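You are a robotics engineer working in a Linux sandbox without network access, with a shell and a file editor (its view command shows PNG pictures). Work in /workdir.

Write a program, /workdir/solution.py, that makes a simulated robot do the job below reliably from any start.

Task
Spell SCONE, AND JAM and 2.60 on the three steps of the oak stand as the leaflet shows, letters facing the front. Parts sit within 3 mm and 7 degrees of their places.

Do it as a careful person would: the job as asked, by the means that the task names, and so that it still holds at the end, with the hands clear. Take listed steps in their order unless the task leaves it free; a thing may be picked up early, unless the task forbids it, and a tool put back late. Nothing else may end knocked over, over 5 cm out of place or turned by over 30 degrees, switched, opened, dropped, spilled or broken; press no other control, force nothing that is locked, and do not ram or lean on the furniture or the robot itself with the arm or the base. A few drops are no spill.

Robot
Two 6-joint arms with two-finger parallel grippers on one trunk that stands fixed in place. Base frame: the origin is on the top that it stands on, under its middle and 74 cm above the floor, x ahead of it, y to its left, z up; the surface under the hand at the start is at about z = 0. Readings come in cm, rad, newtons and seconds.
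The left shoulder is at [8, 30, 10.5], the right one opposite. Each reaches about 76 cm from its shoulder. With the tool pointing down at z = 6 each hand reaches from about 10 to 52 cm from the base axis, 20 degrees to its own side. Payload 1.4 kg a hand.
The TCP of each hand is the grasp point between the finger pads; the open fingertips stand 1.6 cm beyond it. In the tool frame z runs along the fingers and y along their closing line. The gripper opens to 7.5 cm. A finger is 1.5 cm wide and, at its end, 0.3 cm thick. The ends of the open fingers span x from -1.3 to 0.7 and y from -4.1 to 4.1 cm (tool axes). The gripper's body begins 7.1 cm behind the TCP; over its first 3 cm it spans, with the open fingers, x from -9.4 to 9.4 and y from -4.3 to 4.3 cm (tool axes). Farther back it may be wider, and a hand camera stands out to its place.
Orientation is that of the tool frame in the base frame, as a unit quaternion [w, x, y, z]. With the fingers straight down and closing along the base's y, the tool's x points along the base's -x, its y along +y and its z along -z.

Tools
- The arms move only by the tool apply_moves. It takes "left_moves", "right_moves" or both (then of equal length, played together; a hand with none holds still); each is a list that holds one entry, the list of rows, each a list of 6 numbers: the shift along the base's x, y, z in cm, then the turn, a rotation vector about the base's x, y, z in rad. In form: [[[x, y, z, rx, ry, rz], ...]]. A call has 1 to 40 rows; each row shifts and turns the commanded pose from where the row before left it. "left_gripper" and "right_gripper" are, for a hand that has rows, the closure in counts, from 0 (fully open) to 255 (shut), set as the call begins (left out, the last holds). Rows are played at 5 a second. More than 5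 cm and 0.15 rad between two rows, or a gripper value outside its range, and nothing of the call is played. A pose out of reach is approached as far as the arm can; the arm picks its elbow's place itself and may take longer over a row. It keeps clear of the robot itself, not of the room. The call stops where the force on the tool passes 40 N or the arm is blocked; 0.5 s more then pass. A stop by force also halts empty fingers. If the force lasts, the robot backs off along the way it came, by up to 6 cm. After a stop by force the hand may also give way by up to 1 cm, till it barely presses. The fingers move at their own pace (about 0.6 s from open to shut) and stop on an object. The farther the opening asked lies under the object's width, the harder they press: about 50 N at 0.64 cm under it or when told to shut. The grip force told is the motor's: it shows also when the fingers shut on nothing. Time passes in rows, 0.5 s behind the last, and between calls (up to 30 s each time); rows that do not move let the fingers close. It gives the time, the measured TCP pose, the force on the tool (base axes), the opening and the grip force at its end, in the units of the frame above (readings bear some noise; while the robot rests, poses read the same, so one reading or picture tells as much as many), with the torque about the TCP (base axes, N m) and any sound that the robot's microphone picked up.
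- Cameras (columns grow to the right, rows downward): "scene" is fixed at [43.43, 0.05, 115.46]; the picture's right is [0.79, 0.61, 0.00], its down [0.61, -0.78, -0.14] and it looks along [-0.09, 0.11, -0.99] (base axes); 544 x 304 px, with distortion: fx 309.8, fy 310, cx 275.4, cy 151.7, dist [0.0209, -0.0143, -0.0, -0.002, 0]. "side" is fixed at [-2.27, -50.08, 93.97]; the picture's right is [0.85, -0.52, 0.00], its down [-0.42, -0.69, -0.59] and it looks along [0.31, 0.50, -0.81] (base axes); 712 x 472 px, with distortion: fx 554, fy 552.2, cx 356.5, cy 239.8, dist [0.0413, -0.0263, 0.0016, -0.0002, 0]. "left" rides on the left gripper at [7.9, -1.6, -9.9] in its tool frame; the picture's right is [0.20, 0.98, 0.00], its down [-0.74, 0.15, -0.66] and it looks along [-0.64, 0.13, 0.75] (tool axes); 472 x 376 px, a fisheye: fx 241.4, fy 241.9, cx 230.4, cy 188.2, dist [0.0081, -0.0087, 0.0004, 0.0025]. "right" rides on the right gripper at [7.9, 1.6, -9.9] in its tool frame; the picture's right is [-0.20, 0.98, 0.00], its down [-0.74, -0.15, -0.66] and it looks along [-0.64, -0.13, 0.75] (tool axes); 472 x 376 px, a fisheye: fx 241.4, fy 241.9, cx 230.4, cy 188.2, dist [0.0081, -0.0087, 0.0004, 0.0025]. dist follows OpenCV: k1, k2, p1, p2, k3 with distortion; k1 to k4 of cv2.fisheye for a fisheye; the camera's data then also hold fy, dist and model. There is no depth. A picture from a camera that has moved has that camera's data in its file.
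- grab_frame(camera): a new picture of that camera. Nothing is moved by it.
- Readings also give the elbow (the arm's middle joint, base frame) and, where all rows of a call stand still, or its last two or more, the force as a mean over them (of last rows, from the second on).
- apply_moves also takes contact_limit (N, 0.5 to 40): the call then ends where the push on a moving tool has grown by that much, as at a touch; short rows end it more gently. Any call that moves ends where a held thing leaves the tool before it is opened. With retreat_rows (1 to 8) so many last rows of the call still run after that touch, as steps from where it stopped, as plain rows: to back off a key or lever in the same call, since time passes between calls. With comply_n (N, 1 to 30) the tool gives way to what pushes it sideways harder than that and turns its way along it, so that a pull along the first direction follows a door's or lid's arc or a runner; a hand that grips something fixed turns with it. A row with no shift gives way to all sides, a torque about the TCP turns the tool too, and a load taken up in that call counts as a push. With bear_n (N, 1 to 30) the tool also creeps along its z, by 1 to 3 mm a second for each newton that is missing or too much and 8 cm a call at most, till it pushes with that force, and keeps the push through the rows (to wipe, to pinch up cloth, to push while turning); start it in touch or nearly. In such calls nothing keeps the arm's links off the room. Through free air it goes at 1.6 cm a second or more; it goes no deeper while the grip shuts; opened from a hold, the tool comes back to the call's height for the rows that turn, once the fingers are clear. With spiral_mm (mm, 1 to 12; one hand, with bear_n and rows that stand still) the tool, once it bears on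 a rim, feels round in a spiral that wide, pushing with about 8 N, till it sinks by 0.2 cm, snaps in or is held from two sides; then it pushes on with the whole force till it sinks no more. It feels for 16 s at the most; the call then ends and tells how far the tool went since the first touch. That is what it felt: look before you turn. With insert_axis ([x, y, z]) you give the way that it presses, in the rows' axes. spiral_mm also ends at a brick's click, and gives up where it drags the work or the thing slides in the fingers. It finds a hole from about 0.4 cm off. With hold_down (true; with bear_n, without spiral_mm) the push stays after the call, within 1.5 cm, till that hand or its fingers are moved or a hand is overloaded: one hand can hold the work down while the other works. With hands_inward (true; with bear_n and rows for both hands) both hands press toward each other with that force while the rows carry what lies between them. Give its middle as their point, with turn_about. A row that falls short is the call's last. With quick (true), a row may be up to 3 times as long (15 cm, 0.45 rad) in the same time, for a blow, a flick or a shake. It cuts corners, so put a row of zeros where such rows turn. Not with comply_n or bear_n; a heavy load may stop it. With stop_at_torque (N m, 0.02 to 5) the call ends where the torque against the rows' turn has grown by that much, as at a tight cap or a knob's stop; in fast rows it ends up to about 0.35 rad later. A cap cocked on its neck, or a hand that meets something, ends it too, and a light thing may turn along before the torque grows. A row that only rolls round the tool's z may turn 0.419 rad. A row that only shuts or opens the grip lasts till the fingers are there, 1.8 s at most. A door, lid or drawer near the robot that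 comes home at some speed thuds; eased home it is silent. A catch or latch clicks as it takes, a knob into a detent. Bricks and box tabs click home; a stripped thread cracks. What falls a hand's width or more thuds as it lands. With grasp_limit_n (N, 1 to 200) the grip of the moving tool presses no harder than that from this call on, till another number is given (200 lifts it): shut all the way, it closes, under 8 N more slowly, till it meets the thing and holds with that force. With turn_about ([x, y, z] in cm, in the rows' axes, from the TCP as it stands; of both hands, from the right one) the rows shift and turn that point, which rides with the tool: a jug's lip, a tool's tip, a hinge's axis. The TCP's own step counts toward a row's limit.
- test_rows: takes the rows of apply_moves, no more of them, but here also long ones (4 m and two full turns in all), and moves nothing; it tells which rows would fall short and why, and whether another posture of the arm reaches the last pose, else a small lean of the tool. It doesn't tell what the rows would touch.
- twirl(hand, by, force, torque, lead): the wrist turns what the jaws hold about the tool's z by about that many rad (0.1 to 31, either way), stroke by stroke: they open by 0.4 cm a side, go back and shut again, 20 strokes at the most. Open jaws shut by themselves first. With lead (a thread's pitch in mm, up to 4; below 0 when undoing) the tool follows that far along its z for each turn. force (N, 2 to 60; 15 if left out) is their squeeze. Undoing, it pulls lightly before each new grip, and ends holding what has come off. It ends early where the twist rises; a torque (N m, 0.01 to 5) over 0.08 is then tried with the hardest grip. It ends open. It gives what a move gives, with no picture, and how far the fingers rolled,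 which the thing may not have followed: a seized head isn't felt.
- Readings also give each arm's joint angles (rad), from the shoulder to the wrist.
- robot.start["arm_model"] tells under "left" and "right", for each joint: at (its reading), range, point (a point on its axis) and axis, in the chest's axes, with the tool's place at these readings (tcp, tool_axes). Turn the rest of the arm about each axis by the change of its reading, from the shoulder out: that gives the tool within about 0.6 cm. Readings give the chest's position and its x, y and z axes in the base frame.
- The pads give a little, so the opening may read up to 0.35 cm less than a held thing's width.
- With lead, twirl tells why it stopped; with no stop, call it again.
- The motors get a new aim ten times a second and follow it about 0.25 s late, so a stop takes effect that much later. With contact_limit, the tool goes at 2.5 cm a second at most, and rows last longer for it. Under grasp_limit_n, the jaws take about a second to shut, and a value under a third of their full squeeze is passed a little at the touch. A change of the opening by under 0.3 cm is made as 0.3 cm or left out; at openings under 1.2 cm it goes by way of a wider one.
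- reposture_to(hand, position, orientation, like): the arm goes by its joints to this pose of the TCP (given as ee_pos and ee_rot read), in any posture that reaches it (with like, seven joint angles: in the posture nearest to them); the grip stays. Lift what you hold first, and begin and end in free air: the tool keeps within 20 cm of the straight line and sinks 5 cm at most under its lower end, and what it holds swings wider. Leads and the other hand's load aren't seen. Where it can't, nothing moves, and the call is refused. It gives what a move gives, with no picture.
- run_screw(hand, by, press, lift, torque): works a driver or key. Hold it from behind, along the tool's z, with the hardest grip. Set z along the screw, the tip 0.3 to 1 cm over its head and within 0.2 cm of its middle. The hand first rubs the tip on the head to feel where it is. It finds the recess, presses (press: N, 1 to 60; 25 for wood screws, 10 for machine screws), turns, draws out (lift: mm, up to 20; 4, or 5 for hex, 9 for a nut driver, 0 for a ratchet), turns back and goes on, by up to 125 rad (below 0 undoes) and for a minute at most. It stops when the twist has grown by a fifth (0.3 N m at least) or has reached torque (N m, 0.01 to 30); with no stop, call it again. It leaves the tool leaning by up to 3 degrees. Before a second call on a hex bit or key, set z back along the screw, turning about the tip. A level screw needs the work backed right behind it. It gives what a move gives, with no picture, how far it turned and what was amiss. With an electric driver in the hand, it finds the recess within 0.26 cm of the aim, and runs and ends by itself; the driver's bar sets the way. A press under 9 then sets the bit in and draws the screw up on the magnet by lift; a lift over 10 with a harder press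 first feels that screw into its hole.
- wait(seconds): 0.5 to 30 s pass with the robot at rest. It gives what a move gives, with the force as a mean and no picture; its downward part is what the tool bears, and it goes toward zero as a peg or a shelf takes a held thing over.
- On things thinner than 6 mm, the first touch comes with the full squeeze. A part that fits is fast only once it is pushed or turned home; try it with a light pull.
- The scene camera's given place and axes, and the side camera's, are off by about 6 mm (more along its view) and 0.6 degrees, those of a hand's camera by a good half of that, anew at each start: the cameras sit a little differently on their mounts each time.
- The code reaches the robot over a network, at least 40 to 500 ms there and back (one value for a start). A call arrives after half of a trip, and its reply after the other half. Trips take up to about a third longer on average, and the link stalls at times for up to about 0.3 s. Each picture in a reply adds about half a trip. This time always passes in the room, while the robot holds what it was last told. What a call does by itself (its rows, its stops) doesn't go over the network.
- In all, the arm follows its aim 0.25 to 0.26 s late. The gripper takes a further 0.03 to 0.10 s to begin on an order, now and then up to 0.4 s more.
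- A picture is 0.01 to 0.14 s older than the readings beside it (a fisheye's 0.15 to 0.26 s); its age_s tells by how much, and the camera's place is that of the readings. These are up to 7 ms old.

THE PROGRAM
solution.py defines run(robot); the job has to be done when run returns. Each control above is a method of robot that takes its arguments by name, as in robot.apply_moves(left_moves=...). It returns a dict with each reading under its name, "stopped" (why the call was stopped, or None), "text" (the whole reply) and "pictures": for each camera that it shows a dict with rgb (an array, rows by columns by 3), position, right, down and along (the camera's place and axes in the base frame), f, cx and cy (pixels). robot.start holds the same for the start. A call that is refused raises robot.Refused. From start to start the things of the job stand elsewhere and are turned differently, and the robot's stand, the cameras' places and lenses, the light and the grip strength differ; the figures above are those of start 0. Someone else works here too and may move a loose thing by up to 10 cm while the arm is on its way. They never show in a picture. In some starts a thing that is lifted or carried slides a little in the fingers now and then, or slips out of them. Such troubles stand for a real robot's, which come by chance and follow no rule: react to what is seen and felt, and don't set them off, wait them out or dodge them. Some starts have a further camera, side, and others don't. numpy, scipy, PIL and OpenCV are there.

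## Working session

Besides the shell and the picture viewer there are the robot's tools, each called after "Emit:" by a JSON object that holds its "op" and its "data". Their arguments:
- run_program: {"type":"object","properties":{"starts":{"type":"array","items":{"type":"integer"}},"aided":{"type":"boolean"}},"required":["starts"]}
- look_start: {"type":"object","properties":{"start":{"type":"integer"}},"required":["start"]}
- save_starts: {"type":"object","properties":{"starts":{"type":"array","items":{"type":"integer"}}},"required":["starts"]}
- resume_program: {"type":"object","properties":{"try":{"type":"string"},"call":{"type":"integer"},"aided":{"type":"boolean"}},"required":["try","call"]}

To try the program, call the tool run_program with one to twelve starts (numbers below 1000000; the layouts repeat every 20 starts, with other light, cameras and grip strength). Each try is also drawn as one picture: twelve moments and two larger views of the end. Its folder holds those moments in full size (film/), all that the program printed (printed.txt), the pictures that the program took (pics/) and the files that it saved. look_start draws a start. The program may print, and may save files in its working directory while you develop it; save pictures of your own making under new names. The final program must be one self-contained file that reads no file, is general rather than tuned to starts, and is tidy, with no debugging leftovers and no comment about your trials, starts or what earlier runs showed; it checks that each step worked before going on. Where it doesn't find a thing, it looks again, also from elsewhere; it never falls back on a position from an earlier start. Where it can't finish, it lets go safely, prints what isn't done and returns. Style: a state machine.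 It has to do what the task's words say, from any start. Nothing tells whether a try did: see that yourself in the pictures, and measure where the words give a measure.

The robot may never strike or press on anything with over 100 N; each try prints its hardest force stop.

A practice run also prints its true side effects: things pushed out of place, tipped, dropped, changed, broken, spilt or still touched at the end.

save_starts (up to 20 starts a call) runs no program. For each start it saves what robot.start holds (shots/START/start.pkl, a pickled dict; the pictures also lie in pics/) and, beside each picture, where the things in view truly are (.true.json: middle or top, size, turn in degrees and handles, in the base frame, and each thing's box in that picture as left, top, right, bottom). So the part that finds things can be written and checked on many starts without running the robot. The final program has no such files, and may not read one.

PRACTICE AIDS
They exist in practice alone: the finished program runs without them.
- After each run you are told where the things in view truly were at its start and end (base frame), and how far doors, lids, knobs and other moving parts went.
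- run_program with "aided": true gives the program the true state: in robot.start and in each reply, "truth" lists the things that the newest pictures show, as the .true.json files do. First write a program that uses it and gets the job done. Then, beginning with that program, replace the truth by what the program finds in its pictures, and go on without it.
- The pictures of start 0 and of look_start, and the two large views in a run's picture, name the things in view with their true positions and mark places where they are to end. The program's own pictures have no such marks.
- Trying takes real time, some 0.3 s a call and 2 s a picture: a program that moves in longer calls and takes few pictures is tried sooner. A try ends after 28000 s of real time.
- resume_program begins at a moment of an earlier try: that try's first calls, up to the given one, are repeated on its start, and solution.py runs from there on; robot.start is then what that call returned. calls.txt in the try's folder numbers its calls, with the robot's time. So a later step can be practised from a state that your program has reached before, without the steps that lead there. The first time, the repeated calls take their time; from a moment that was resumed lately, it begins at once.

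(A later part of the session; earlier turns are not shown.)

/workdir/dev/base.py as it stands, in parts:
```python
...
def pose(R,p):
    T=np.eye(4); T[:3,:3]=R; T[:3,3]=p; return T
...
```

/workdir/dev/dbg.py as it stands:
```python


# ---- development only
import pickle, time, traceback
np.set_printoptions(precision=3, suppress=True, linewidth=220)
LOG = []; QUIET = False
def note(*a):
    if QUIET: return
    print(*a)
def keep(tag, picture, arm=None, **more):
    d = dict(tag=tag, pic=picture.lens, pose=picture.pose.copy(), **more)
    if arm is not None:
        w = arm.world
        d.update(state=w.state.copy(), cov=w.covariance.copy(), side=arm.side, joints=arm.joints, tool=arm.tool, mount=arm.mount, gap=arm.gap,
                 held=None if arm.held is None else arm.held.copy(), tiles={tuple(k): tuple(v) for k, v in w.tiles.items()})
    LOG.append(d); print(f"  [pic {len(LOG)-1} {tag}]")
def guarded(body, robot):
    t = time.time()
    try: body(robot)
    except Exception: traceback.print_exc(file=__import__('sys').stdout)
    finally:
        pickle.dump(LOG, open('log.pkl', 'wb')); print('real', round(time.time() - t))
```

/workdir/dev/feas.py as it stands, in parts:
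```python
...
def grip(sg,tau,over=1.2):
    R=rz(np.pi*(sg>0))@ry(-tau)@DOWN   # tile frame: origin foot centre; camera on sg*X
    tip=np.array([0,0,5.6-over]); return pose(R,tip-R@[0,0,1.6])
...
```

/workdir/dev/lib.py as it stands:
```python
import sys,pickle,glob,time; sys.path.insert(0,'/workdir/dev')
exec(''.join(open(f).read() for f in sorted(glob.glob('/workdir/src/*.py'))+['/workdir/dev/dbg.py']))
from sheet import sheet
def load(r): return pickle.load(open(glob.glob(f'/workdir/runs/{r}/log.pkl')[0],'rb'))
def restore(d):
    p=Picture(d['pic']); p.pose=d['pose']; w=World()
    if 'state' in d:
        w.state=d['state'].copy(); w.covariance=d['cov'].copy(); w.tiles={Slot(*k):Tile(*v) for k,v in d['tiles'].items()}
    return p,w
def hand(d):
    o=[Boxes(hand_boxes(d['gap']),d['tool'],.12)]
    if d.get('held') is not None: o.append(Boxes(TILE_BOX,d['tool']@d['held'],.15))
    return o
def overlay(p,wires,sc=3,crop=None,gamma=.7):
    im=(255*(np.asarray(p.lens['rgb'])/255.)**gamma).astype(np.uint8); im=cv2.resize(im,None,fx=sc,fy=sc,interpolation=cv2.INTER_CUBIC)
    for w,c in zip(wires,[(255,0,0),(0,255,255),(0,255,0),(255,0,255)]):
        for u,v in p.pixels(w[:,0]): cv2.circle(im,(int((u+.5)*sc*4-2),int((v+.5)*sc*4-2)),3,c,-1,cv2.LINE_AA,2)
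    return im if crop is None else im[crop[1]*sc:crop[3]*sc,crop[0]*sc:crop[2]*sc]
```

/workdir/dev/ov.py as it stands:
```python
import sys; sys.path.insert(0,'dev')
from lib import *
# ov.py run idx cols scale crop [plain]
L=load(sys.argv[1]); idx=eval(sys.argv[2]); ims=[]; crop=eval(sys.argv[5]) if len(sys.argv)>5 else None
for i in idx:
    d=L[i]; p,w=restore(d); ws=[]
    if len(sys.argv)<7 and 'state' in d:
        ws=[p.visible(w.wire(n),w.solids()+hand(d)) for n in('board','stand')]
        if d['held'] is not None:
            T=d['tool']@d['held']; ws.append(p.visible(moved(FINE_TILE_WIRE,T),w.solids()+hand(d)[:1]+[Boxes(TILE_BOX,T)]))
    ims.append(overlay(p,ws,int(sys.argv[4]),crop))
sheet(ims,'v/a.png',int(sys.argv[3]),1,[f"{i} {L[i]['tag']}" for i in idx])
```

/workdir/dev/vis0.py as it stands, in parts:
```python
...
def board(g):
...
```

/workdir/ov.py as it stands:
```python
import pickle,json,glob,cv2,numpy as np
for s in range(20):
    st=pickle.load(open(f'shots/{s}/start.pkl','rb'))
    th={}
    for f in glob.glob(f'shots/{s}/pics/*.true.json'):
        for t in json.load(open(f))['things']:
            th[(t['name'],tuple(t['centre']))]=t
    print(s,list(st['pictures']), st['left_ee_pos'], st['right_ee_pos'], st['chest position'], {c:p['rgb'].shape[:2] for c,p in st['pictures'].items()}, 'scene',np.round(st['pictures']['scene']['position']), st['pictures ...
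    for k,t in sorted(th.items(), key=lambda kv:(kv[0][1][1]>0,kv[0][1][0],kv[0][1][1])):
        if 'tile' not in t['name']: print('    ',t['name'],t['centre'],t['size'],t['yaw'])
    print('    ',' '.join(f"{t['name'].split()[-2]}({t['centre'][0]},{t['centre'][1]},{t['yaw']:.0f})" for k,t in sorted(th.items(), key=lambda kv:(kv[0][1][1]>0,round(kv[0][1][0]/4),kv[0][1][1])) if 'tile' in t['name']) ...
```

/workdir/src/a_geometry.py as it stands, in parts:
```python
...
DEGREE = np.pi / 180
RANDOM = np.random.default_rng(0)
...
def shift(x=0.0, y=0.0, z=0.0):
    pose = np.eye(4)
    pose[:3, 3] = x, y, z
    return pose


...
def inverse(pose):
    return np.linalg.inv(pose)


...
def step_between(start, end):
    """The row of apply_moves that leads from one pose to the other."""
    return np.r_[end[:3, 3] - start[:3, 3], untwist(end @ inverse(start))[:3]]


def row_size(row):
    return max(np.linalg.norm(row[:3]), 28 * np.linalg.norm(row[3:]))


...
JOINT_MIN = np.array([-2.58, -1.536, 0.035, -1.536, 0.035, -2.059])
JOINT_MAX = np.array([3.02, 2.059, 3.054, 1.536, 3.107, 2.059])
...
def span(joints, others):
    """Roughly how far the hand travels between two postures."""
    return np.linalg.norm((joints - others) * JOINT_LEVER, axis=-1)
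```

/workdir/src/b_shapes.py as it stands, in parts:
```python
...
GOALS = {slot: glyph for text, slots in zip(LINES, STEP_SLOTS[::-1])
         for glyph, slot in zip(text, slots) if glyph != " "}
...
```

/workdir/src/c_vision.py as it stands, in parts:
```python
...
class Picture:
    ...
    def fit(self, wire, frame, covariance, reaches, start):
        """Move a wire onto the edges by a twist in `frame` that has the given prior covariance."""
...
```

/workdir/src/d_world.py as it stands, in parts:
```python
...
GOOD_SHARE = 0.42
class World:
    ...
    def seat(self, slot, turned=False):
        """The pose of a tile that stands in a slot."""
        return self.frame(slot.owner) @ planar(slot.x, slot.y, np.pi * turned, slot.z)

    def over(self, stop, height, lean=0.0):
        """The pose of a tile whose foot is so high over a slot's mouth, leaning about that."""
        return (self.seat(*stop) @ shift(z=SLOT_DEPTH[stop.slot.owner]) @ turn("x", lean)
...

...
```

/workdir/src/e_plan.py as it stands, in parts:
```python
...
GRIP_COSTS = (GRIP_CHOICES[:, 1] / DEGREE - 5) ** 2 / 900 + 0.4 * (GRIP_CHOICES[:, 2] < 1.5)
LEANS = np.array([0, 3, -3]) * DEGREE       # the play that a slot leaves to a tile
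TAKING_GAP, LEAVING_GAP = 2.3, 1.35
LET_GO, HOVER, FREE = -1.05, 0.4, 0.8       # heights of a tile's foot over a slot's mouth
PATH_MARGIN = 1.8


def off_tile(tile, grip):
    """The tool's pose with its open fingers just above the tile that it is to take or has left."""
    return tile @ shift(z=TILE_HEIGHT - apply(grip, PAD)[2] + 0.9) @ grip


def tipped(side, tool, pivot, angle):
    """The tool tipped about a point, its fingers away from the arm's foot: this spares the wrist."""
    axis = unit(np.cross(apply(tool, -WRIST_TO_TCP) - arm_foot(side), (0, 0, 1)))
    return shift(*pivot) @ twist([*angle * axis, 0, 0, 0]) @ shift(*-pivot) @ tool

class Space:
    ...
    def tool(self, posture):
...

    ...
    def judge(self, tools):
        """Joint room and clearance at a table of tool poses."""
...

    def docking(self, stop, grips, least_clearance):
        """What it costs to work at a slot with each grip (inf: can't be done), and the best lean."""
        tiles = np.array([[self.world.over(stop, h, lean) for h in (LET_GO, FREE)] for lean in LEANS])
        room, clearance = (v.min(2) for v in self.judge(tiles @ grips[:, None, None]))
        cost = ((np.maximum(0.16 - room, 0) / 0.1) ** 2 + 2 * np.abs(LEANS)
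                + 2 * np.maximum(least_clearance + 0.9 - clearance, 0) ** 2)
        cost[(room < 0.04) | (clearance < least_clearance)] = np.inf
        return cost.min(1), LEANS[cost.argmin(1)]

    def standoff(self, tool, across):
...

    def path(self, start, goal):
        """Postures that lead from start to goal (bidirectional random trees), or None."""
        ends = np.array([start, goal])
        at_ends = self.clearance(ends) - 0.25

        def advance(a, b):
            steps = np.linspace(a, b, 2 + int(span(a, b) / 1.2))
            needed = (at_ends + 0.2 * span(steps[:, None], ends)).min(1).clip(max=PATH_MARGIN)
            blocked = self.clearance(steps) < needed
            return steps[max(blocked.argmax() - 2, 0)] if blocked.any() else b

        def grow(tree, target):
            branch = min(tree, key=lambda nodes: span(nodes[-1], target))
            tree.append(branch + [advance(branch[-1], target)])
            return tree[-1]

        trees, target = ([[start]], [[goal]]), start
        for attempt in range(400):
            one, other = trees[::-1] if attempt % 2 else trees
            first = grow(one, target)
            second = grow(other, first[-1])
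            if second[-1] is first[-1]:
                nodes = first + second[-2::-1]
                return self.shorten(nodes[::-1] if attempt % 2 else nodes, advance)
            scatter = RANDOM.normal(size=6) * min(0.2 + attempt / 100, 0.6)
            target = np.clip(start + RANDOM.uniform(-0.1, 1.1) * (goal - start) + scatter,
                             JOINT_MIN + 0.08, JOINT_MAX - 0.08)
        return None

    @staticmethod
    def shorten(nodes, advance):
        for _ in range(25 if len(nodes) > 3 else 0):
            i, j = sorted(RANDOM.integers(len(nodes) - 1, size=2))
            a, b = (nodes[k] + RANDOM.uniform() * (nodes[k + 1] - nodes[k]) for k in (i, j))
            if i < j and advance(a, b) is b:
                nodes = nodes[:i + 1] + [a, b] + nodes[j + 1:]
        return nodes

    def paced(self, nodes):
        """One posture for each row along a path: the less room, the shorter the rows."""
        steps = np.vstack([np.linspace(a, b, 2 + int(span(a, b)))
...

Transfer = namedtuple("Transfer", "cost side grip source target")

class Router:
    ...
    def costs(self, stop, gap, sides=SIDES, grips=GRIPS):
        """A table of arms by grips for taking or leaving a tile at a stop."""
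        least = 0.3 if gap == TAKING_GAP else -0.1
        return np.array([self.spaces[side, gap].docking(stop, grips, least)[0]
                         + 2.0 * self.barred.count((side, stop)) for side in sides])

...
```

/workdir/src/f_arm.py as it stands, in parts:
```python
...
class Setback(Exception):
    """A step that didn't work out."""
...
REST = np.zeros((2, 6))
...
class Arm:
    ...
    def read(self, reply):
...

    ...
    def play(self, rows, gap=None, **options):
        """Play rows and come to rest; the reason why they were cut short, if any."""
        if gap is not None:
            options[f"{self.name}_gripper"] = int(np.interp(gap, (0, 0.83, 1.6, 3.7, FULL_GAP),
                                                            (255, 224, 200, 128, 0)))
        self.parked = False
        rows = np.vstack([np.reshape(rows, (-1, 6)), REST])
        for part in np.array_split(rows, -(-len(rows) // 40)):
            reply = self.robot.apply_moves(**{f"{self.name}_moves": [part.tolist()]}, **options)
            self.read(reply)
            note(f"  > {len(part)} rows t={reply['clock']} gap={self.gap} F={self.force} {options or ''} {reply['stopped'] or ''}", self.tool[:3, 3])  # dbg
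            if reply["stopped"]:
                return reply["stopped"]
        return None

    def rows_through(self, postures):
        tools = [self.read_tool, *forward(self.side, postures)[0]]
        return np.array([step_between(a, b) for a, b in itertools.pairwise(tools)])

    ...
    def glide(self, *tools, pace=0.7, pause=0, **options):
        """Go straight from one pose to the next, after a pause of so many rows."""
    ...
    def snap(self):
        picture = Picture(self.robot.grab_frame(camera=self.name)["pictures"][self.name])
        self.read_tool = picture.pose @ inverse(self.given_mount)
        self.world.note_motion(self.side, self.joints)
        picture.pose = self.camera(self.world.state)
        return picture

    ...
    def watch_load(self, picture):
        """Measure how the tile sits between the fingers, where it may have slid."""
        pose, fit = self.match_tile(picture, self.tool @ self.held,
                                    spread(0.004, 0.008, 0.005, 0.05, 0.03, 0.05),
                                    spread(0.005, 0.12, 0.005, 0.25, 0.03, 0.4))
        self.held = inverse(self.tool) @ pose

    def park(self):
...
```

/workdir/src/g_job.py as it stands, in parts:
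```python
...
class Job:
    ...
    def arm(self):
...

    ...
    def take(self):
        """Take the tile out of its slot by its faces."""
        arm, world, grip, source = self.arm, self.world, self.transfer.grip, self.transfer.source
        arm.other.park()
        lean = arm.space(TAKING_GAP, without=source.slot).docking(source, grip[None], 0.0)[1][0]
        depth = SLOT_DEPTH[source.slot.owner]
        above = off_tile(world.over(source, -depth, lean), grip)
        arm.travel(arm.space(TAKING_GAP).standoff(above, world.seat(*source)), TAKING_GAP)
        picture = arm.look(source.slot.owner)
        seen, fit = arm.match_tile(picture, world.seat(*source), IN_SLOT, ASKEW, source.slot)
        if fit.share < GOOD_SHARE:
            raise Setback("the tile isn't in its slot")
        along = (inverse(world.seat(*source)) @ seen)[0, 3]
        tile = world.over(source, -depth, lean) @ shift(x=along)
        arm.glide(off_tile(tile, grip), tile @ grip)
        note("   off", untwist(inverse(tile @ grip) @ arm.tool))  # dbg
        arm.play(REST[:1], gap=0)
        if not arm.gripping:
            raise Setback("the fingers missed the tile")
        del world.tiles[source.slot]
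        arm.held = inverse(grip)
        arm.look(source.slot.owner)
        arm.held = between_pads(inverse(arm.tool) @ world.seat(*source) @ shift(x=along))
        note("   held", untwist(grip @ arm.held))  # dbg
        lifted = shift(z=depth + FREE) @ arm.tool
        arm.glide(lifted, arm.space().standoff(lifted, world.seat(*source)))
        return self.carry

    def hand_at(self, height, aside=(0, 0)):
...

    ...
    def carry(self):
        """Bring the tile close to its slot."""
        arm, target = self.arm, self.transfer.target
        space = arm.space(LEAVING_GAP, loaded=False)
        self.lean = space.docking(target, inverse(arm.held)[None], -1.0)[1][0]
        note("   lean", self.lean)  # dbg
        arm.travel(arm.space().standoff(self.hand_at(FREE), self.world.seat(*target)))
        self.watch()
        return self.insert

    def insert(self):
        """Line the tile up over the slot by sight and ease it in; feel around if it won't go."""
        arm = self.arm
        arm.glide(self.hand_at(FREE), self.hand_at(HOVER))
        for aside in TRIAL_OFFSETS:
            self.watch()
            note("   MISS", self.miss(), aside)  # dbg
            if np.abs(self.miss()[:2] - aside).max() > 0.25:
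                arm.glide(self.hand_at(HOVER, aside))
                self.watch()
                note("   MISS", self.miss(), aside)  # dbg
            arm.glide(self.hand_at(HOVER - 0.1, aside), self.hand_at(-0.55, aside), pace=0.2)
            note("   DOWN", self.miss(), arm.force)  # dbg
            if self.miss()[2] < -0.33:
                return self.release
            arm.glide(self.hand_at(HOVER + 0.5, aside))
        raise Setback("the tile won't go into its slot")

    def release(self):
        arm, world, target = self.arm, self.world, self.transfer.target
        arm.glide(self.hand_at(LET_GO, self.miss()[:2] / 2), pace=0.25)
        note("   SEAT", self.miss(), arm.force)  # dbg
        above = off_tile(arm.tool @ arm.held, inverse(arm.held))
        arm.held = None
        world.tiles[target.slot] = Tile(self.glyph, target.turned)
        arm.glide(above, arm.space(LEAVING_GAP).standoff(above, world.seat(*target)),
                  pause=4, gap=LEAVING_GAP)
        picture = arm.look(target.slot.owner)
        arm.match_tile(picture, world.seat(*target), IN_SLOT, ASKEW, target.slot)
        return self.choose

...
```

View /workdir/v/a.png

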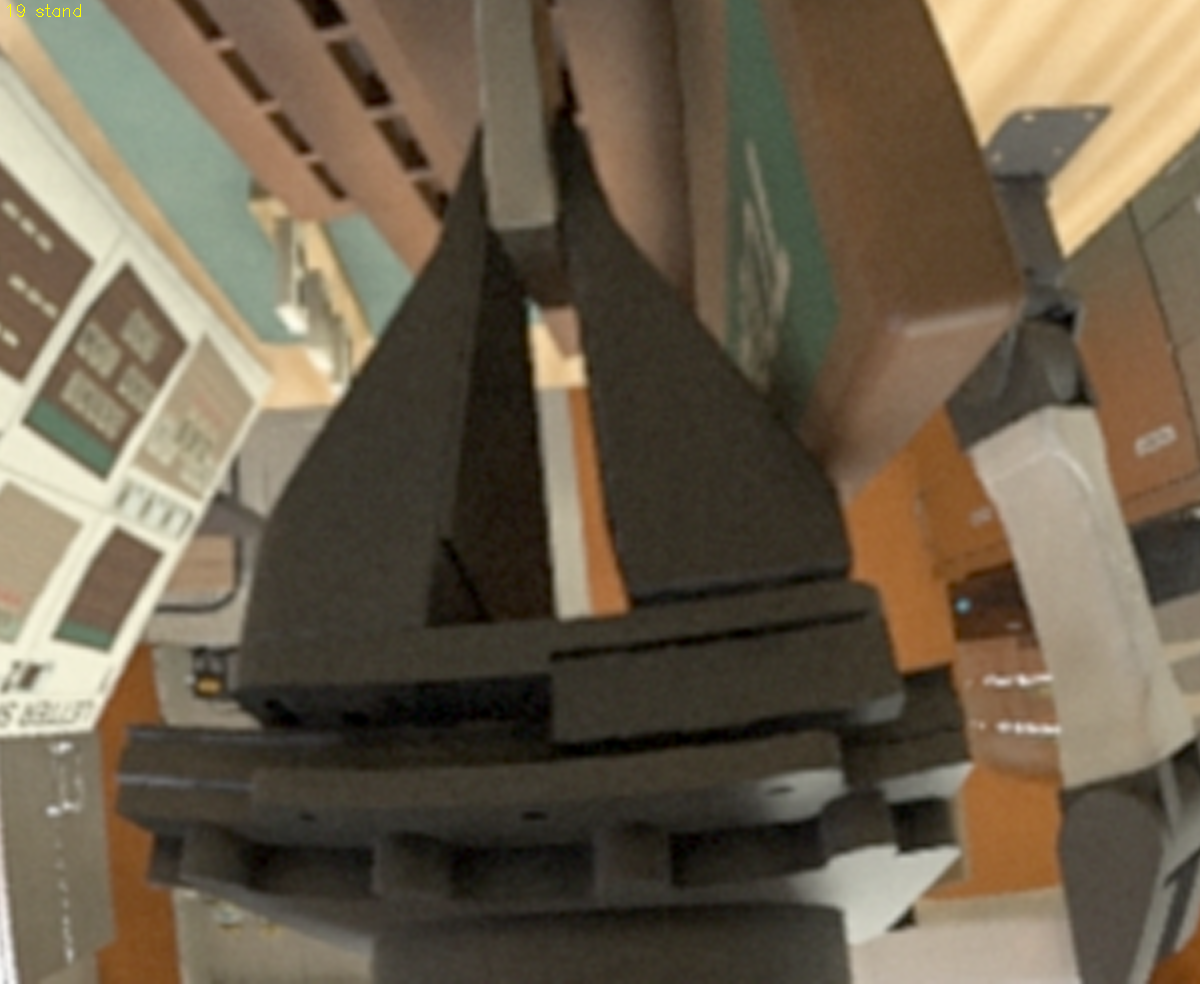

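```bash
cd /workdir; export OMP_NUM_THREADS=1 OPENBLAS_NUM_THREADS=1; tail -62 runs/011_start3/printed.txt | cut -c1-200; grep -n -B12 -A3 "left the tool" runs/011_start2/printed.txt | cut -c1-200; grep -n "SHIFTED" runs/011_start2/printed.txt | cut -c1-150
```

```text
  [pic 43 stand]
   tile n=88 near=65 far=65 [ 0.001 -0.001  0.     0.001 -0.     0.006] [ 0.002 -0.001  0.    -0.006 -0.002  0.02 ] 
   MISS [ 0.061 -0.047  0.448] (0, 0)
  > 8 rows t=236.7 gap=0.78 F=[-0.2 -0.8  0.4]   [19.919  2.135 12.073]
   DOWN [ 0.04   0.055 -0.465] [-0.2 -0.8  0.4]
STATE release
  > 5 rows t=238.3 gap=0.78 F=[-0.4  0.1  0. ]   [19.886  2.129 11.391]
   SEAT [ 0.014  0.054 -1.147] [-0.4  0.1  0. ]
  > 15 rows t=242.1 gap=1.38 F=[ 0.2 -0.2 -0.4] {'left_gripper': 207}  [21.288  1.585 14.98 ]
   stand n=269 share=0.71 blur=2.6 [-0.002 -0.001  0.005  0.126 -0.011 -0.022]
  [pic 44 stand]
   tile n=106 near=75 far=85 [ 0.014 -0.     0.001 -0.044 -0.034 -0.014] [-0.022 -0.017 -0.007  0.017 -0.06  -0.122] SHIFTED
STATE choose
===== N cost 5.44 side 1 grip [31] ('board', -22.8, -8.5, np.float64(1.0)) False -> ('board', -35.2, 8.5, np.float64(1.0)) False
STATE take
  > 32 rows t=264.1 gap=2.27 F=[ 1.4 -0.1  0.2] {'left_gripper': 176}  [22.898 18.358 10.719]
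   board n=372 share=0.72 blur=4.8 [ 0.005  0.005 -0.002 -0.126  0.137 -0.094]
  [pic 45 board]
   tile n=100 near=65 far=79 [-0.012 -0.001 -0.001  0.014 -0.059 -0.007] [-0.068  0.191 -0.011 -0.346 -0.131 -0.646] SHIFTED
  > 10 rows t=266.9 gap=2.27 F=[0.2 0.6 1.3]   [22.807 19.485  5.903]
   off [-0.005  0.003 -0.004 -0.032  0.     0.053]
  > 3 rows t=268.3 gap=0.78 F=[0.3 0.7 0.2] {'left_gripper': 255}  [22.77  19.376  5.91 ]
   board n=244 share=0.77 blur=4.3 [ 0.001  0.002 -0.007 -0.091 -0.071 -0.029]
  [pic 46 board]
   held [ 0.     0.002 -0.    -0.049  0.     0.047]
  > 9 rows t=270.8 gap=0.78 F=[-0.6  0.5 -0.9]   [22.93  19.502  9.973]
STATE carry
   lean 0.0
  > 12 rows t=273.9 gap=0.78 F=[-0.2  0.6 -0.9]   [39.545 30.843 10.249]
   board n=368 share=0.76 blur=4.6 [ 0.005  0.007 -0.003 -0.254  0.119 -0.095]
  [pic 47 board]
   tile n=85 near=17 far=28 [ 0.003  0.002  0.001 -0.019  0.041 -0.008] [ 0.004 -0.042  0.     0.224  0.034 -0.056] SHIFTED
STATE insert
  > 7 rows t=276.1 gap=0.78 F=[ 0.3  0.3 -0.2]   [39.78  30.932  7.628]
   board n=331 share=0.72 blur=2.8 [ 0.001 -0.    -0.003  0.02  -0.04  -0.044]
  [pic 48 board]
   tile n=88 near=28 far=52 [ 0.002  0.002  0.     0.009  0.005 -0.007] [ 0.001  0.208  0.001  0.73  -0.011 -0.511] SHIFTED
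   MISS [-0.131  0.02   0.066] (0, 0)
  > 36 rows t=284.2 gap=0.78 F=[ 0.2  0.  -0.5]   [39.699 32.065  6.71 ]
   DOWN [-0.171  0.042 -0.708] [ 0.2  0.  -0.5]
STATE release
  > 4 rows t=285.5 gap=0.78 F=[-1.5  1.5  2.7]   [39.671 31.942  6.548]
   SEAT [ 0.032  0.052 -0.849] [-1.5  1.5  2.7]
  > 14 rows t=289.1 gap=1.39 F=[-0.5  0.7 -0.9] {'left_gripper': 207}  [39.771 32.053 10.724]
   board n=432 share=0.73 blur=3.2 [ 0.003  0.007 -0.    -0.216  0.034  0.032]
  [pic 49 board]
   tile n=85 near=39 far=52 [-0.002 -0.     0.001  0.035  0.066 -0.002] [-0.07  -0.013  0.011  0.05   0.203 -0.276] SHIFTED
STATE choose
===== N cost 0.00 side 1 grip [11] ('board', -35.2, 8.5, np.float64(1.0)) False -> ('stand', -7.6, -0.5, 5.0) False
STATE take
  > 40 rows t=298.4 gap=2.29 F=[ 1.3  0.6 -0.2] {'left_gripper': 176}  [39.726 30.574 10.837]
   board n=449 share=0.67 blur=4.5 [ 0.006 -0.001 -0.007  0.046 -0.039 -0.098]
  [pic 50 board]
   tile n=98 near=27 far=59 [ 0.005  0.     0.    -0.055  0.119 -0.009] [ 0.076 -0.114  0.009 -0.561  0.056  0.174] SHIFTED
  > 10 rows t=301.2 gap=2.29 F=[-0.5  0.2  0.4]   [39.547 30.887  6.125]
   off [-0.003 -0.     0.003  0.157 -0.113 -0.143]
  > 3 rows t=302.6 gap=0.0 F=[-0.3  0.9  0.4] {'left_gripper': 255}  [39.518 30.858  6.086]
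SETBACK the fingers missed the tile
  [pic 51 left]
  [pic 52 right]
  [pic 53 scene]
real 343
429-   board n=477 share=0.75 blur=5.0 [-0.006  0.004  0.005 -0.211 -0.023 -0.118]
430-  [pic 64 board]
431-   tile n=98 near=69 far=70 [-0.    -0.    -0.012  0.021 -0.008 -0.012] [ 0.003 -0.003 -0.019  0.007 -0.    -0.044] 
432-  > 10 rows t=391.1 gap=2.3 F=[0.5 0.3 0.7]   [ 35.912 -33.662   6.03 ]
433-   off [ 0.001 -0.006 -0.004  0.041  0.125 -0.038]
434-  > 3 rows t=392.7 gap=0.78 F=[-0.3  0.7  1.6] {'right_gripper': 255}  [ 35.922 -33.662   6.04 ]
435-   board n=348 share=0.74 blur=3.4 [-0.003  0.002 -0.001  0.032 -0.03   0.019]
436-  [pic 65 board]
437-   held [-0.    -0.007 -0.     0.121 -0.     0.002]
438-  > 9 rows t=395.5 gap=0.78 F=[-0.1 -0.4 -0.6]   [ 35.845 -33.673  10.07 ]
439-STATE carry
440-   lean 0.0
441:  > 35 rows t=400.3 gap=0.0 F=[-1.9  0.3 -1.7]  stopped in row 9 (right hand): the held thing left the tool; the commanded pose is now the measured one [ 50.597 -41.033  27.62 ]
442:SETBACK the hand was stopped on its way: stopped in row 9 (right hand): the held thing left the tool; the commanded pose is now the measured one
443-  [pic 66 left]
444-  [pic 67 right]
445-  [pic 68 scene]
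63:   tile n=92 near=24 far=54 [-0.003 -0.001 -0.004 -0.019  0.042  0.01 ] [ 0.091 -0.012  0.012 -0.117 -0.247 -0.097] SHIFTED
283:   tile n=84 near=55 far=65 [-0.005 -0.     0.012  0.001 -0.014 -0.001] [ 0.104 -0.003 -0.009  0.023  0.106 -0.024] SHIFTED
318:   tile n=68 near=37 far=54 [-0.01  -0.001  0.009 -0.024 -0.024 -0.   ] [ 0.077 -0.028 -0.001 -0.35   0.162 -0.31 ] SHIFTED
395:   tile n=102 near=59 far=68 [-0.007 -0.001 -0.012 -0.026 -0.027 -0.002] [ 0.01  -0.117 -0.028  0.055 -0.034  0.222] SHIFTED
408:   tile n=85 near=19 far=48 [-0.002 -0.    -0.003 -0.012  0.033  0.006] [-0.001  0.02  -0.003 -0.379  0.017 -0.144] SHIFTED
```

```bash
cd /workdir; export OMP_NUM_THREADS=1 OPENBLAS_NUM_THREADS=1; python3 dev/ov.py 011_start3 "[45,46,47,48,49,50]" 3 3 "(130,20,340,260)" p
```

```text
(no output)
```

View /workdir/v/a.png

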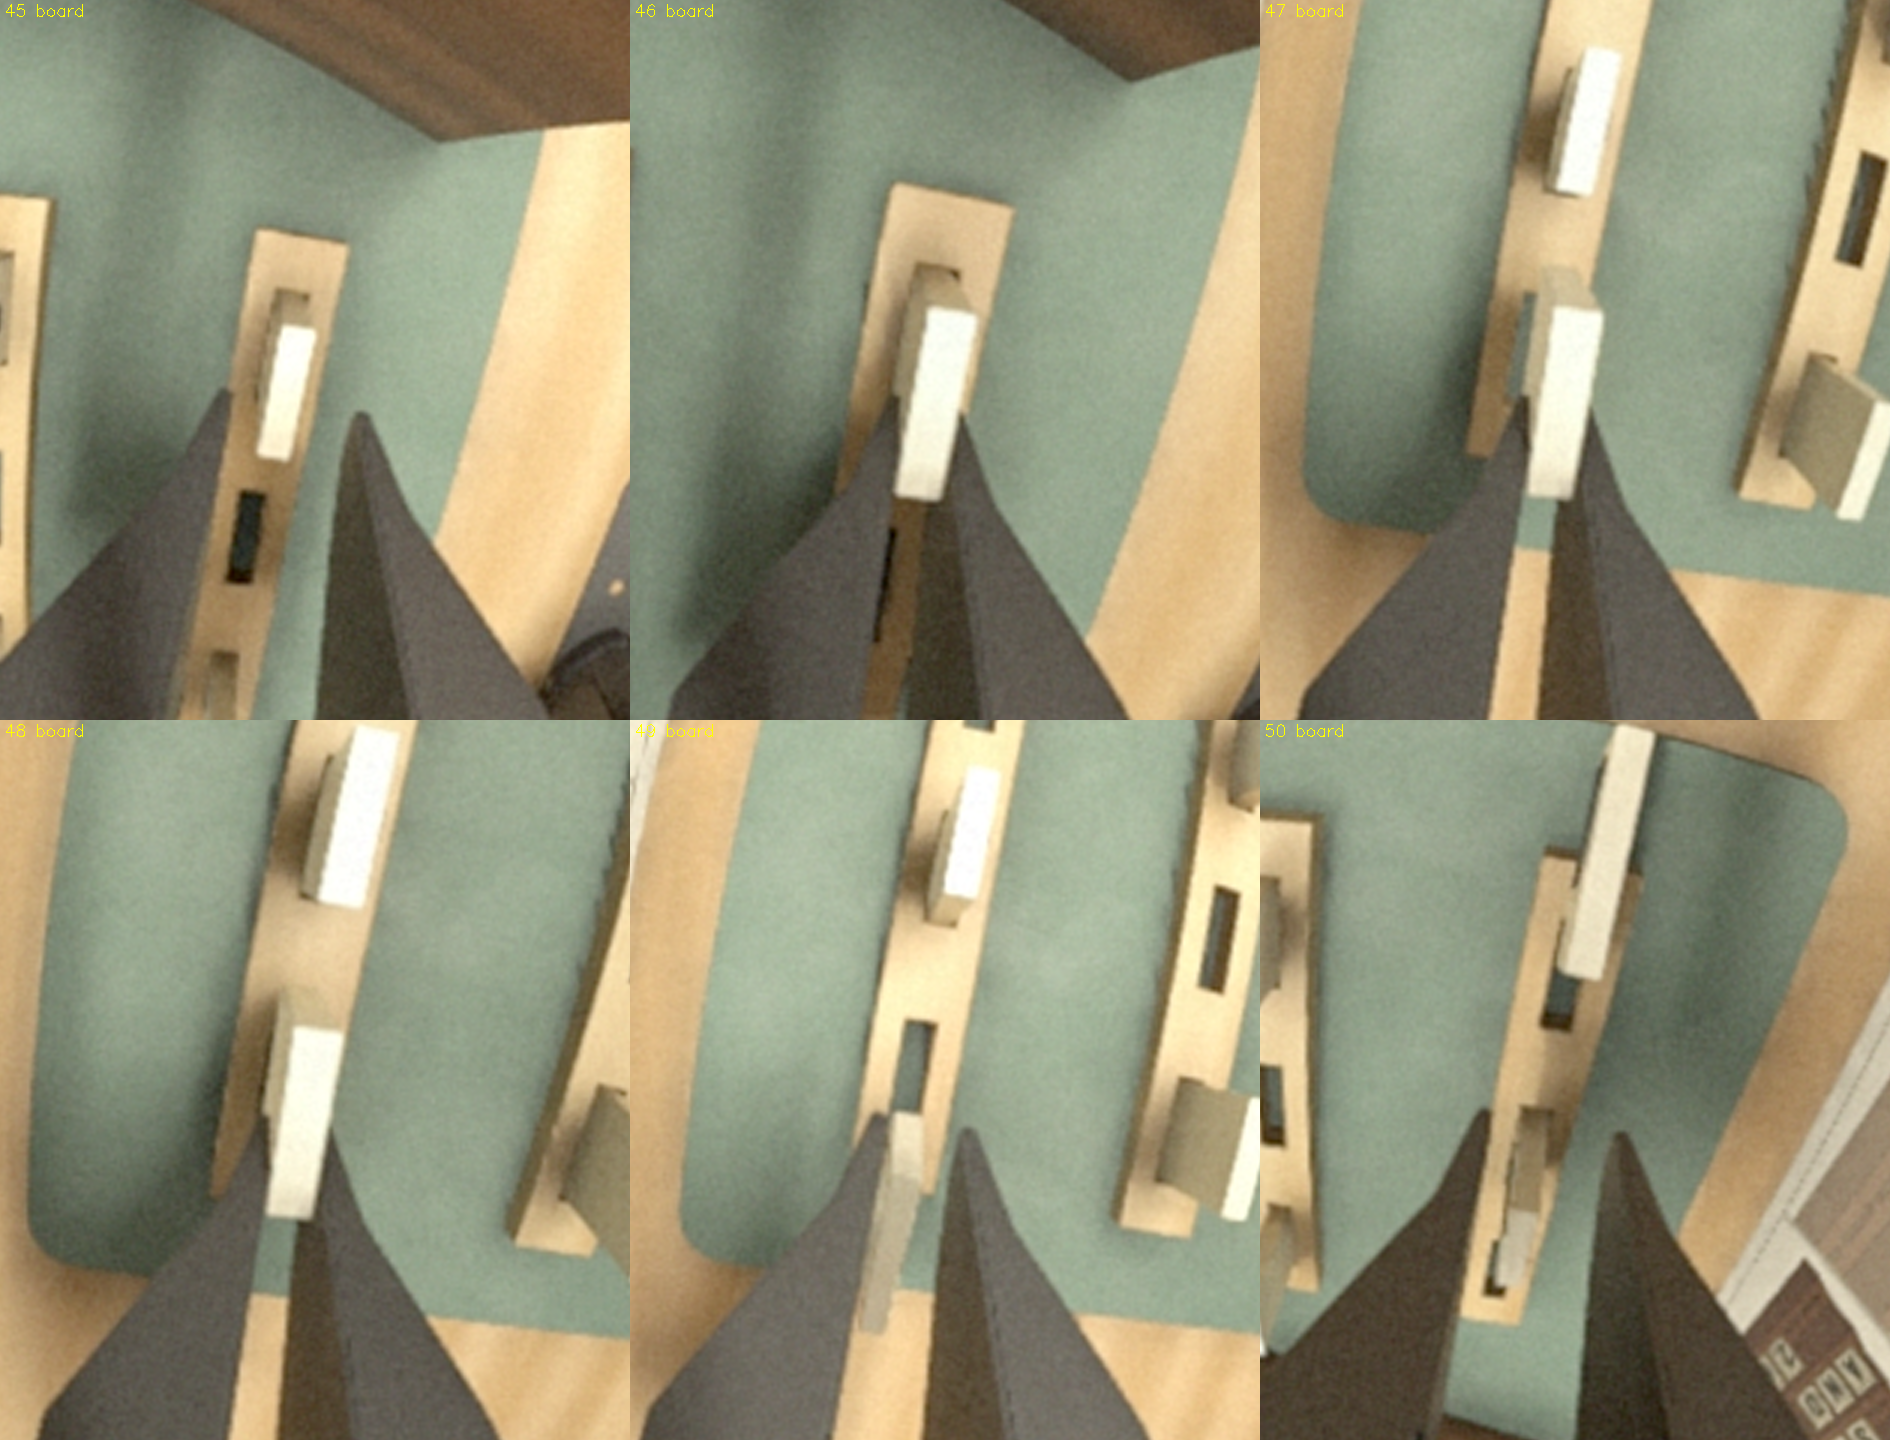

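```bash
cd /workdir; export OMP_NUM_THREADS=1 OPENBLAS_NUM_THREADS=1; python3 - <<'E'
import re
def sub(f,a,b,n=1):
    s=open(f).read(); assert s.count(a)>=1,(f,a); open(f,'w').write(s.replace(a,b) if n==0 else s.replace(a,b,n))
P='src/e_plan.py'
sub(P,'''LEANS = np.array([0, 3, -3]) * DEGREE       # the play that a slot leaves to a tile
TAKING_GAP, LEAVING_GAP = 2.3, 1.35
LET_GO, HOVER, FREE = -1.05, 0.4, 0.8       # heights of a tile's foot over a slot's mouth
PATH_MARGIN = 1.8

''','''TAKING_GAP, LEAVING_GAP = 2.3, 1.35
HOVER, FREE = 0.4, 0.8                      # heights of a tile's foot over a slot's mouth
PATH_MARGIN = 1.8

# A slot leaves a tile some play, the more the less deep it is in: leaning keeps the fingers off
# the stand's back board.
TAKING_LEANS = np.array([0, 2.5, -2.5]) * DEGREE
LEAVING_LEANS = np.array([0, 2.5, -2.5, 5, -5]) * DEGREE


def let_go_height(lean):
    return -0.8 if abs(lean) > 3 * DEGREE else -1.05

''')
sub(P,'''    def docking(self, stop, grips, least_clearance):
        """What it costs to work at a slot with each grip (inf: can't be done), and the best lean."""
        tiles = np.array([[self.world.over(stop, h, lean) for h in (LET_GO, FREE)] for lean in LEANS])
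        room, clearance = (v.min(2) for v in self.judge(tiles @ grips[:, None, None]))
        cost = ((np.maximum(0.16 - room, 0) / 0.1) ** 2 + 2 * np.abs(LEANS)
                + 2 * np.maximum(least_clearance + 0.9 - clearance, 0) ** 2)
        cost[(room < 0.04) | (clearance < least_clearance)] = np.inf
        return cost.min(1), LEANS[cost.argmin(1)]
''','''    def docking(self, stop, grips, taking):
        """What it costs to work at a slot with each grip (inf: can't be done), and the best lean."""
        leans, least = (TAKING_LEANS, 0.3) if taking else (LEAVING_LEANS, 0.0)
        tiles = np.array([[self.world.over(stop, height, lean)
                           for height in (let_go_height(lean), FREE)] for lean in leans])
        room, clearance = (v.min(2) for v in self.judge(tiles @ grips[:, None, None]))
        cost = ((np.maximum(0.16 - room, 0) / 0.1) ** 2 + 2 * np.abs(leans)
                + 3 * np.maximum(least + 0.7 - clearance, 0) ** 2)
        lean = leans[cost.argmin(1)]
        cost[(room < 0.04) | (clearance < least)] = np.inf
        return cost.min(1), np.where(cost.min(1) < np.inf, leans[cost.argmin(1)], lean)
''')
sub(P,'''        least = 0.3 if gap == TAKING_GAP else -0.1
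        return np.array([self.spaces[side, gap].docking(stop, grips, least)[0]''','''        return np.array([self.spaces[side, gap].docking(stop, grips, gap == TAKING_GAP)[0]''')
s=open(P).read()
a=s.index('    def path(self, start, goal):'); b=s.index('Transfer = namedtuple')
s=s[:a]+'''    def path(self, start, goal):
        """Postures that lead from start to goal (bidirectional random trees), or None."""
        ends = np.array([start, goal])
        at_ends = self.clearance(ends) - 0.25

        def blocked(steps):
            needed = (at_ends + 0.2 * span(steps[:, None], ends)).min(1).clip(max=PATH_MARGIN)
            return self.clearance(steps) < needed

        def grow(tree, target):
            branch = min(tree, key=lambda nodes: span(nodes[-1], target))
            steps = filled([branch[-1], target])
            bad = blocked(steps)
            tree.append(branch + [steps[max(bad.argmax() - 2, 0)] if bad.any() else target])
            return tree[-1]

        trees, target = ([[start]], [[goal]]), start
        for attempt in range(400):
            one, other = trees[::-1] if attempt % 2 else trees
            first = grow(one, target)
            second = grow(other, first[-1])
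            if second[-1] is first[-1]:
                nodes = first + second[-2::-1]
                steps = filled(nodes[::-1] if attempt % 2 else nodes)
                return straightened(steps, blocked) if attempt else steps
            scatter = RANDOM.normal(size=6) * min(0.2 + attempt / 100, 0.6)
            target = np.clip(start + RANDOM.uniform(-0.1, 1.1) * (goal - start) + scatter,
                             JOINT_MIN + 0.08, JOINT_MAX - 0.08)
        return None

    def paced(self, steps):
        """One posture for each row along a path: the less room, the shorter the rows."""
        tools = self.tool(steps)
        sizes = np.array([row_size(step_between(a, b)) for a, b in itertools.pairwise(tools)])
        speeds = np.clip(0.9 * self.clearance(steps[1:]), 0.8, 3.5)
        return spaced(steps, sizes / speeds)[1:]


def spaced(steps, lengths):
    """Postures along a path, about one unit of the given lengths apart."""
    marks = np.r_[0, np.cumsum(lengths + 1e-9)]
    ticks = np.linspace(0, marks[-1], 2 + int(marks[-1]))
    return np.stack([np.interp(ticks, marks, joint) for joint in np.transpose(steps)], 1)


def filled(nodes):
    nodes = np.array(nodes)
    return spaced(nodes, span(nodes[1:], nodes[:-1]) / 1.2)


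def straightened(steps, blocked):
    """Shorten a path by straightening some of the joints' courses over random stretches."""
    for _ in range(90):
        i, j = sorted(RANDOM.integers(-2, len(steps) + 2, size=2).clip(0, len(steps) - 1))
        straight = np.linspace(steps[i], steps[j], j - i + 1)
        trial = np.where(RANDOM.random(6) < RANDOM.uniform(0.3, 1.3), straight, steps[i:j + 1])
        if span(trial, steps[i:j + 1]).max() > 0.3 and not blocked(trial).any():
            steps = filled([*steps[:i], *trial, *steps[j + 1:]])
    return steps


'''+s[b:]
open(P,'w').write(s)
J='src/g_job.py'
sub(J,"docking(source, grip[None], 0.0)","docking(source, grip[None], True)")
sub(J,"inverse(arm.held)[None], -1.0)","inverse(arm.held)[None], False)")
sub(J,'''        along = (inverse(world.seat(*source)) @ seen)[0, 3]
        tile = world.over(source, -depth, lean) @ shift(x=along)
''','''        tile = world.over(source, -depth, lean)
''')
sub(J," @ world.seat(*source) @ shift(x=along))"," @ world.seat(*source))")
sub(J,"self.hand_at(LET_GO, ","self.hand_at(let_go_height(self.lean), ")
sub(J,'''            arm.glide(self.hand_at(HOVER + 0.5, aside))
''','''            arm.retrace()
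''')
sub(J,'''        if fit.share < GOOD_SHARE:
            raise Setback("the tile isn't in its slot")
''','')
sub(J,'''                return

''','''                if state in (self.take, self.carry, self.insert) and self.arm.held is not None and not self.arm.gripping:  # dbg
                    note("LOST", self.glyph, self.arm.tool[:3, 3]); self.arm.held = None; del GOALS[self.goal]; state = self.choose  # dbg
                    self.arm.glide(shift(z=3) @ self.arm.tool)  # dbg
                    continue  # dbg
                return

''')
A='src/f_arm.py'
sub(A,'''        rows = np.vstack([np.reshape(rows, (-1, 6)), REST])
''','''        self.last_rows = np.reshape(rows, (-1, 6))
        rows = np.vstack([self.last_rows, REST])
''')
sub(A,'''    def rows_through(''','''    def retrace(self):
        """Take back the last move, and with it the strain of whatever it pressed on."""
        self.play(-self.last_rows[::-1])

    def rows_through(''')
sub(A,'''        self.held = inverse(self.tool) @ pose
''','''        pose = inverse(self.tool) @ pose
        if np.abs(pose - self.held).max() > 0.2:
            self.held = pose
''')
sub(A,'''        picture = Picture(self.robot.grab_frame(camera=self.name)["pictures"][self.name])
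''','''        reply = self.robot.grab_frame(camera=self.name)
        picture = Picture(reply["pictures"][self.name])
        picture.truth = reply.get("truth")  # dbg
''')
sub('dev/dbg.py',"pose=picture.pose.copy(), **more","pose=picture.pose.copy(), truth=getattr(picture,'truth',None), **more")
E
cat dev/t_route.py dev/fake.py; time python3 dev/t_route.py "range(20)" 2>&1 | cut -c1-260
```

```text
import sys; sys.path.insert(0,'dev')
from lib import *
from truth import layout
import lib; lib.QUIET=True
for s in eval(sys.argv[1]):
    S,B=layout(s); j=Job.__new__(Job); w=j.world=World(); w.put('board',B,1,1); w.put('stand',inverse(B)@S,1,1)
    w.tiles={sl:Tile(g,False) for sl,g in zip(RACK_SLOTS,TILE_SET)}; o=''; t=time.time()
    for k in range(25):
        if j.choose()==j.finish: break
        T=j.transfer; g=np.flatnonzero((GRIPS==T.grip).all((1,2)))[0]
        o+=f" {j.glyph}{'LR'[T.side<0]}{GRIP_CHOICES[g,1]/DEGREE:+.0f}{'abAB'[int(GRIP_CHOICES[g,0]+2*(GRIP_CHOICES[g,2]>1.5))]}:{T.cost:.1f}"+('' if T.target.slot==j.goal else f'>{T.target.slot.owner[0]}({T.target.slot.x:.0f},{T.target.slot.y:.0f}){"t"*T.target.turned}')
        if not np.isfinite(T.cost): break
        del w.tiles[T.source.slot]; w.tiles[T.target.slot]=Tile(j.glyph,T.target.turned)
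    print(s,f'{np.degrees(heading(S)):.0f} {time.time()-t:.0f}s',o,flush=True)
import sys,pickle,time; sys.path.insert(0,'/workdir')
import solution as S, numpy as np
from scipy.spatial.transform import Rotation
class R:
    def __init__(s,n):
        s.start=pickle.load(open(f'/workdir/shots/{n}/start.pkl','rb')); s.r=dict(s.start)
    def apply_moves(s,**k):
        for h in('left','right'):
            for row in k.get(h+'_moves',[[]])[0]:
                assert np.linalg.norm(row[:3])<5 and np.linalg.norm(row[3:])<.15,row
                s.r[h+'_ee_pos']=np.add(s.r[h+'_ee_pos'],row[:3]); w,x,y,z=s.r[h+'_ee_rot']
                x,y,z,w=(Rotation.from_rotvec(row[3:])*Rotation.from_quat([x,y,z,w])).as_quat(); s.r[h+'_ee_rot']=[w,x,y,z]
        return s.r
S.Arm.snap=lambda a:S.Picture(a.robot.start['pictures'][a.name]); S.Arm.register=lambda *a:True
r=R(int(sys.argv[1])); r.grab_frame=lambda camera:r.start
import os; os.chdir('/tmp'); S.run(r)
0 -171 5s  SR+20B:0.8 CL+35b:3.3 OR+15B:0.6 NR+35b:2.1 EL+25B:2.2 AL+25B:0.5 NL+20B:0.4 DL+15B:0.3 JL+10B:0.2 AL+10B:0.1 ML+0A:0.1 2R+10B:0.0 6R+10B:0.0 0R+10B:0.0
1 -90 5s  SR+25B:1.1 CL+15A:0.7 OR+20B:0.8 NL+25A:1.0 EL+25A:1.1 AL+5A:0.0 NL+5A:0.0 DL+10A:0.0 JL+15A:0.1 AL+20A:0.2 ML+20A:0.4 2R+5B:0.0 6R+10B:0.0 0R+10B:0.0
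2 -91 5s  SR+30b:1.7 CL+15A:0.6 OR+20B:0.8 NL+20A:0.8 EL+25A:1.0 AL+5A:0.0 NL+5A:0.0 DL+10A:0.0 JL+15A:0.1 AL+15A:0.2 ML+15A:0.6 2R+5B:0.0 6R+10B:0.0 0R+10B:0.0
3 -20 26s  SR-5B:1.6 CL+15A:0.6 OR+25A:1.0 NL+20A:0.8 EL+25A:1.0 AL-5A:0.4 NL-15B:5.4>b(-35,8) NL+5A:0.0 DL+10A:0.0 JL+15A:0.1 AL+15A:0.2 ML+20A:0.4 2R+5A:0.0 6R+5A:0.0 0R+5A:0.0
4 -91 5s  SR+35b:2.1 CL+20A:0.8 OR+25B:1.0 NL+20A:0.8 EL+20A:0.8 AL+5A:0.0 NL+5A:0.0 DL+5A:0.0 JL+15A:0.1 AL+15A:0.1 ML+10A:1.0 2R+10B:0.0 6R+10B:0.0 0R+10B:0.0
5 -175 5s  SR+35b:2.7 CL+20B:0.8 OR+25B:1.0 NL+15B:0.6 EL+10B:0.5 AL+20B:0.2 NL+15B:0.1 DL+10B:0.1 JL+5B:0.0 AL+10B:0.0 ML+10B:0.0 2R+20B:0.4 6R+15B:0.3 0R+15B:0.2
6 -54 42s  SR+35b:3.9 CL+15A:0.6 OR+5A:5.8>s(0,-6) OL+20A:0.8 NL+20A:0.8 EL+25A:1.1 AL+5A:0.0 NL+15A:0.1 DL+10A:0.0 JL+15A:0.1 AL+20A:0.3 ML+5B:5.1>s(-8,-6)t MR+5A:0.1 2R+5A:0.0 6R+5A:0.0 0R+5A:0.0
7 -164 33s  SR+25B:1.0 CL+5B:5.8>s(0,-6) CR+20B:0.8 OR+15B:0.6 NR+30b:1.7 EL+5B:5.6>s(-4,-6) ER+15B:0.6 AL+20B:0.4 NL+15B:0.3 DL+15B:0.3 JL+5B:0.2 AL+10B:0.1 ML+10B:0.1 2R+10B:0.0 6R+10B:0.0 0R+10B:0.0
8 100 19s  SR+25A:2.1 CL+20B:1.0 OR+30a:2.4 NL+15B:1.4 EL+20B:0.8 AL+25B:0.4 NL+25A:5.7>b(-35,8)t NL+20B:0.2 DL+15B:0.2 JL+10B:0.0 AL+10B:0.0 ML+10B:0.0 2R+15A:0.3 6R+20A:0.4 0R+25A:0.6
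9 -90 22s  SR+35b:2.1 CL+15A:0.7 OR+25B:1.0 NL+10A:0.5 EL+10A:0.6 AL+5A:0.0 NL+0A:0.0 DL-5A:0.2 JL+15A:0.1 AL+5A:0.0 ML+5B:5.0>b(-29,8) ML+10A:0.0 2R+15B:0.1 6R+10B:0.0 0R+10B:0.0
10 -177 5s  SR+30b:1.6 CL+20B:0.8 OR+25B:1.0 NL+15B:0.6 EL+10B:0.6 AL+20B:0.2 NL+15B:0.1 DL+15B:0.1 JL+5B:0.0 AL+10B:0.0 ML+10B:0.0 2R+15B:0.3 6R+15B:0.2 0R+15B:0.1
11 -91 5s  SR+35b:2.1 CL+15A:0.7 OR+25B:1.0 NL+15A:0.7 EL+20A:0.8 AL+5A:0.0 NL+5A:0.0 DL+5A:0.0 JL+15A:0.1 AL+10A:0.1 ML+10A:1.5 2R+10B:0.0 6R+10B:0.0 0R+10B:0.0
12 -81 5s  SR+30b:1.7 CL+15A:0.6 OR+20B:0.8 NL+20A:0.8 EL+25A:1.0 AL+5A:0.0 NL+5A:0.0 DL+5A:0.0 JL+25A:0.4 AL+15A:0.1 ML+20A:0.4 2R+5B:0.0 6R+10B:0.0 0R+10B:0.0
13 -90 5s  SR+25B:1.1 CL+15A:0.7 OR+20B:0.8 NL+25A:1.0 EL+25A:1.1 AL+5A:0.0 NL+5A:0.0 DL+10A:0.0 JL+15A:0.1 AL+20A:0.2 ML+20A:0.4 2R+5B:0.0 6R+10B:0.0 0R+10B:0.0
14 -56 22s  SR+35b:2.8 CL+10A:0.5 OR+5B:5.6>s(-8,-6) OL+15A:0.6 NL+20A:0.8 EL+20A:1.0 AL+5A:0.0 NL+30A:0.7 DL+5A:0.0 JL+20A:0.3 AL+15A:0.2 ML+20A:0.6 2R+5B:0.0 6R+5A:0.0 0R+5A:0.0
15 -90 5s  SR+20B:0.9 CL+20A:0.8 OR+15B:0.7 NR+20B:0.8 EL+35a:2.1 AL+5A:0.0 NL+10A:0.0 DL+15A:0.1 JL+20A:0.2 AL+20A:0.4 ML+30A:0.7 2R+5B:0.0 6R+5B:0.1 0R+10B:0.0
16 -91 5s  SR+35b:2.1 CL+15A:0.7 OR+20B:0.9 NL+20A:0.8 EL+20A:0.8 AL+5A:0.0 NL+5A:0.0 DL+5A:0.0 JL+15A:0.1 AL+15A:0.1 ML+10A:1.0 2R+10B:0.0 6R+10B:0.0 0R+10B:0.0
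17 -168 15s  SR+5B:6.1>s(8,-6) SL+25B:1.1 CL+20B:1.5 OR+20B:0.8 NR+20B:0.8 EL+15B:0.7 AL+20B:0.2 NL+15B:0.2 DL+15B:0.1 JL+10B:0.1 AL+0A:0.0 ML+0A:0.0 2R+15B:0.3 6R+10B:0.5 0R+10B:0.0
18 -92 5s  SR+25B:1.0 CL+15A:0.7 OR+20B:0.8 NL+20A:0.8 EL+25A:1.0 AL+5A:0.0 NL+5A:0.0 DL+10A:0.0 JL+15A:0.1 AL+15A:0.2 ML+20A:0.6 2R+5B:0.0 6R+10B:0.0 0R+10B:0.0
19 -90 5s  SR+25B:1.1 CL+20A:0.8 OR+20B:0.8 NL+20A:0.9 EL+25A:1.0 AL+5A:0.0 NL+5A:0.0 DL+10A:0.0 JL+15A:0.1 AL+15A:0.2 ML+20A:0.4 2R+5B:0.0 6R+10B:0.0 0R+10B:0.0
real	4m3.600s
user	3m46.492s
sys	0m16.624s
```

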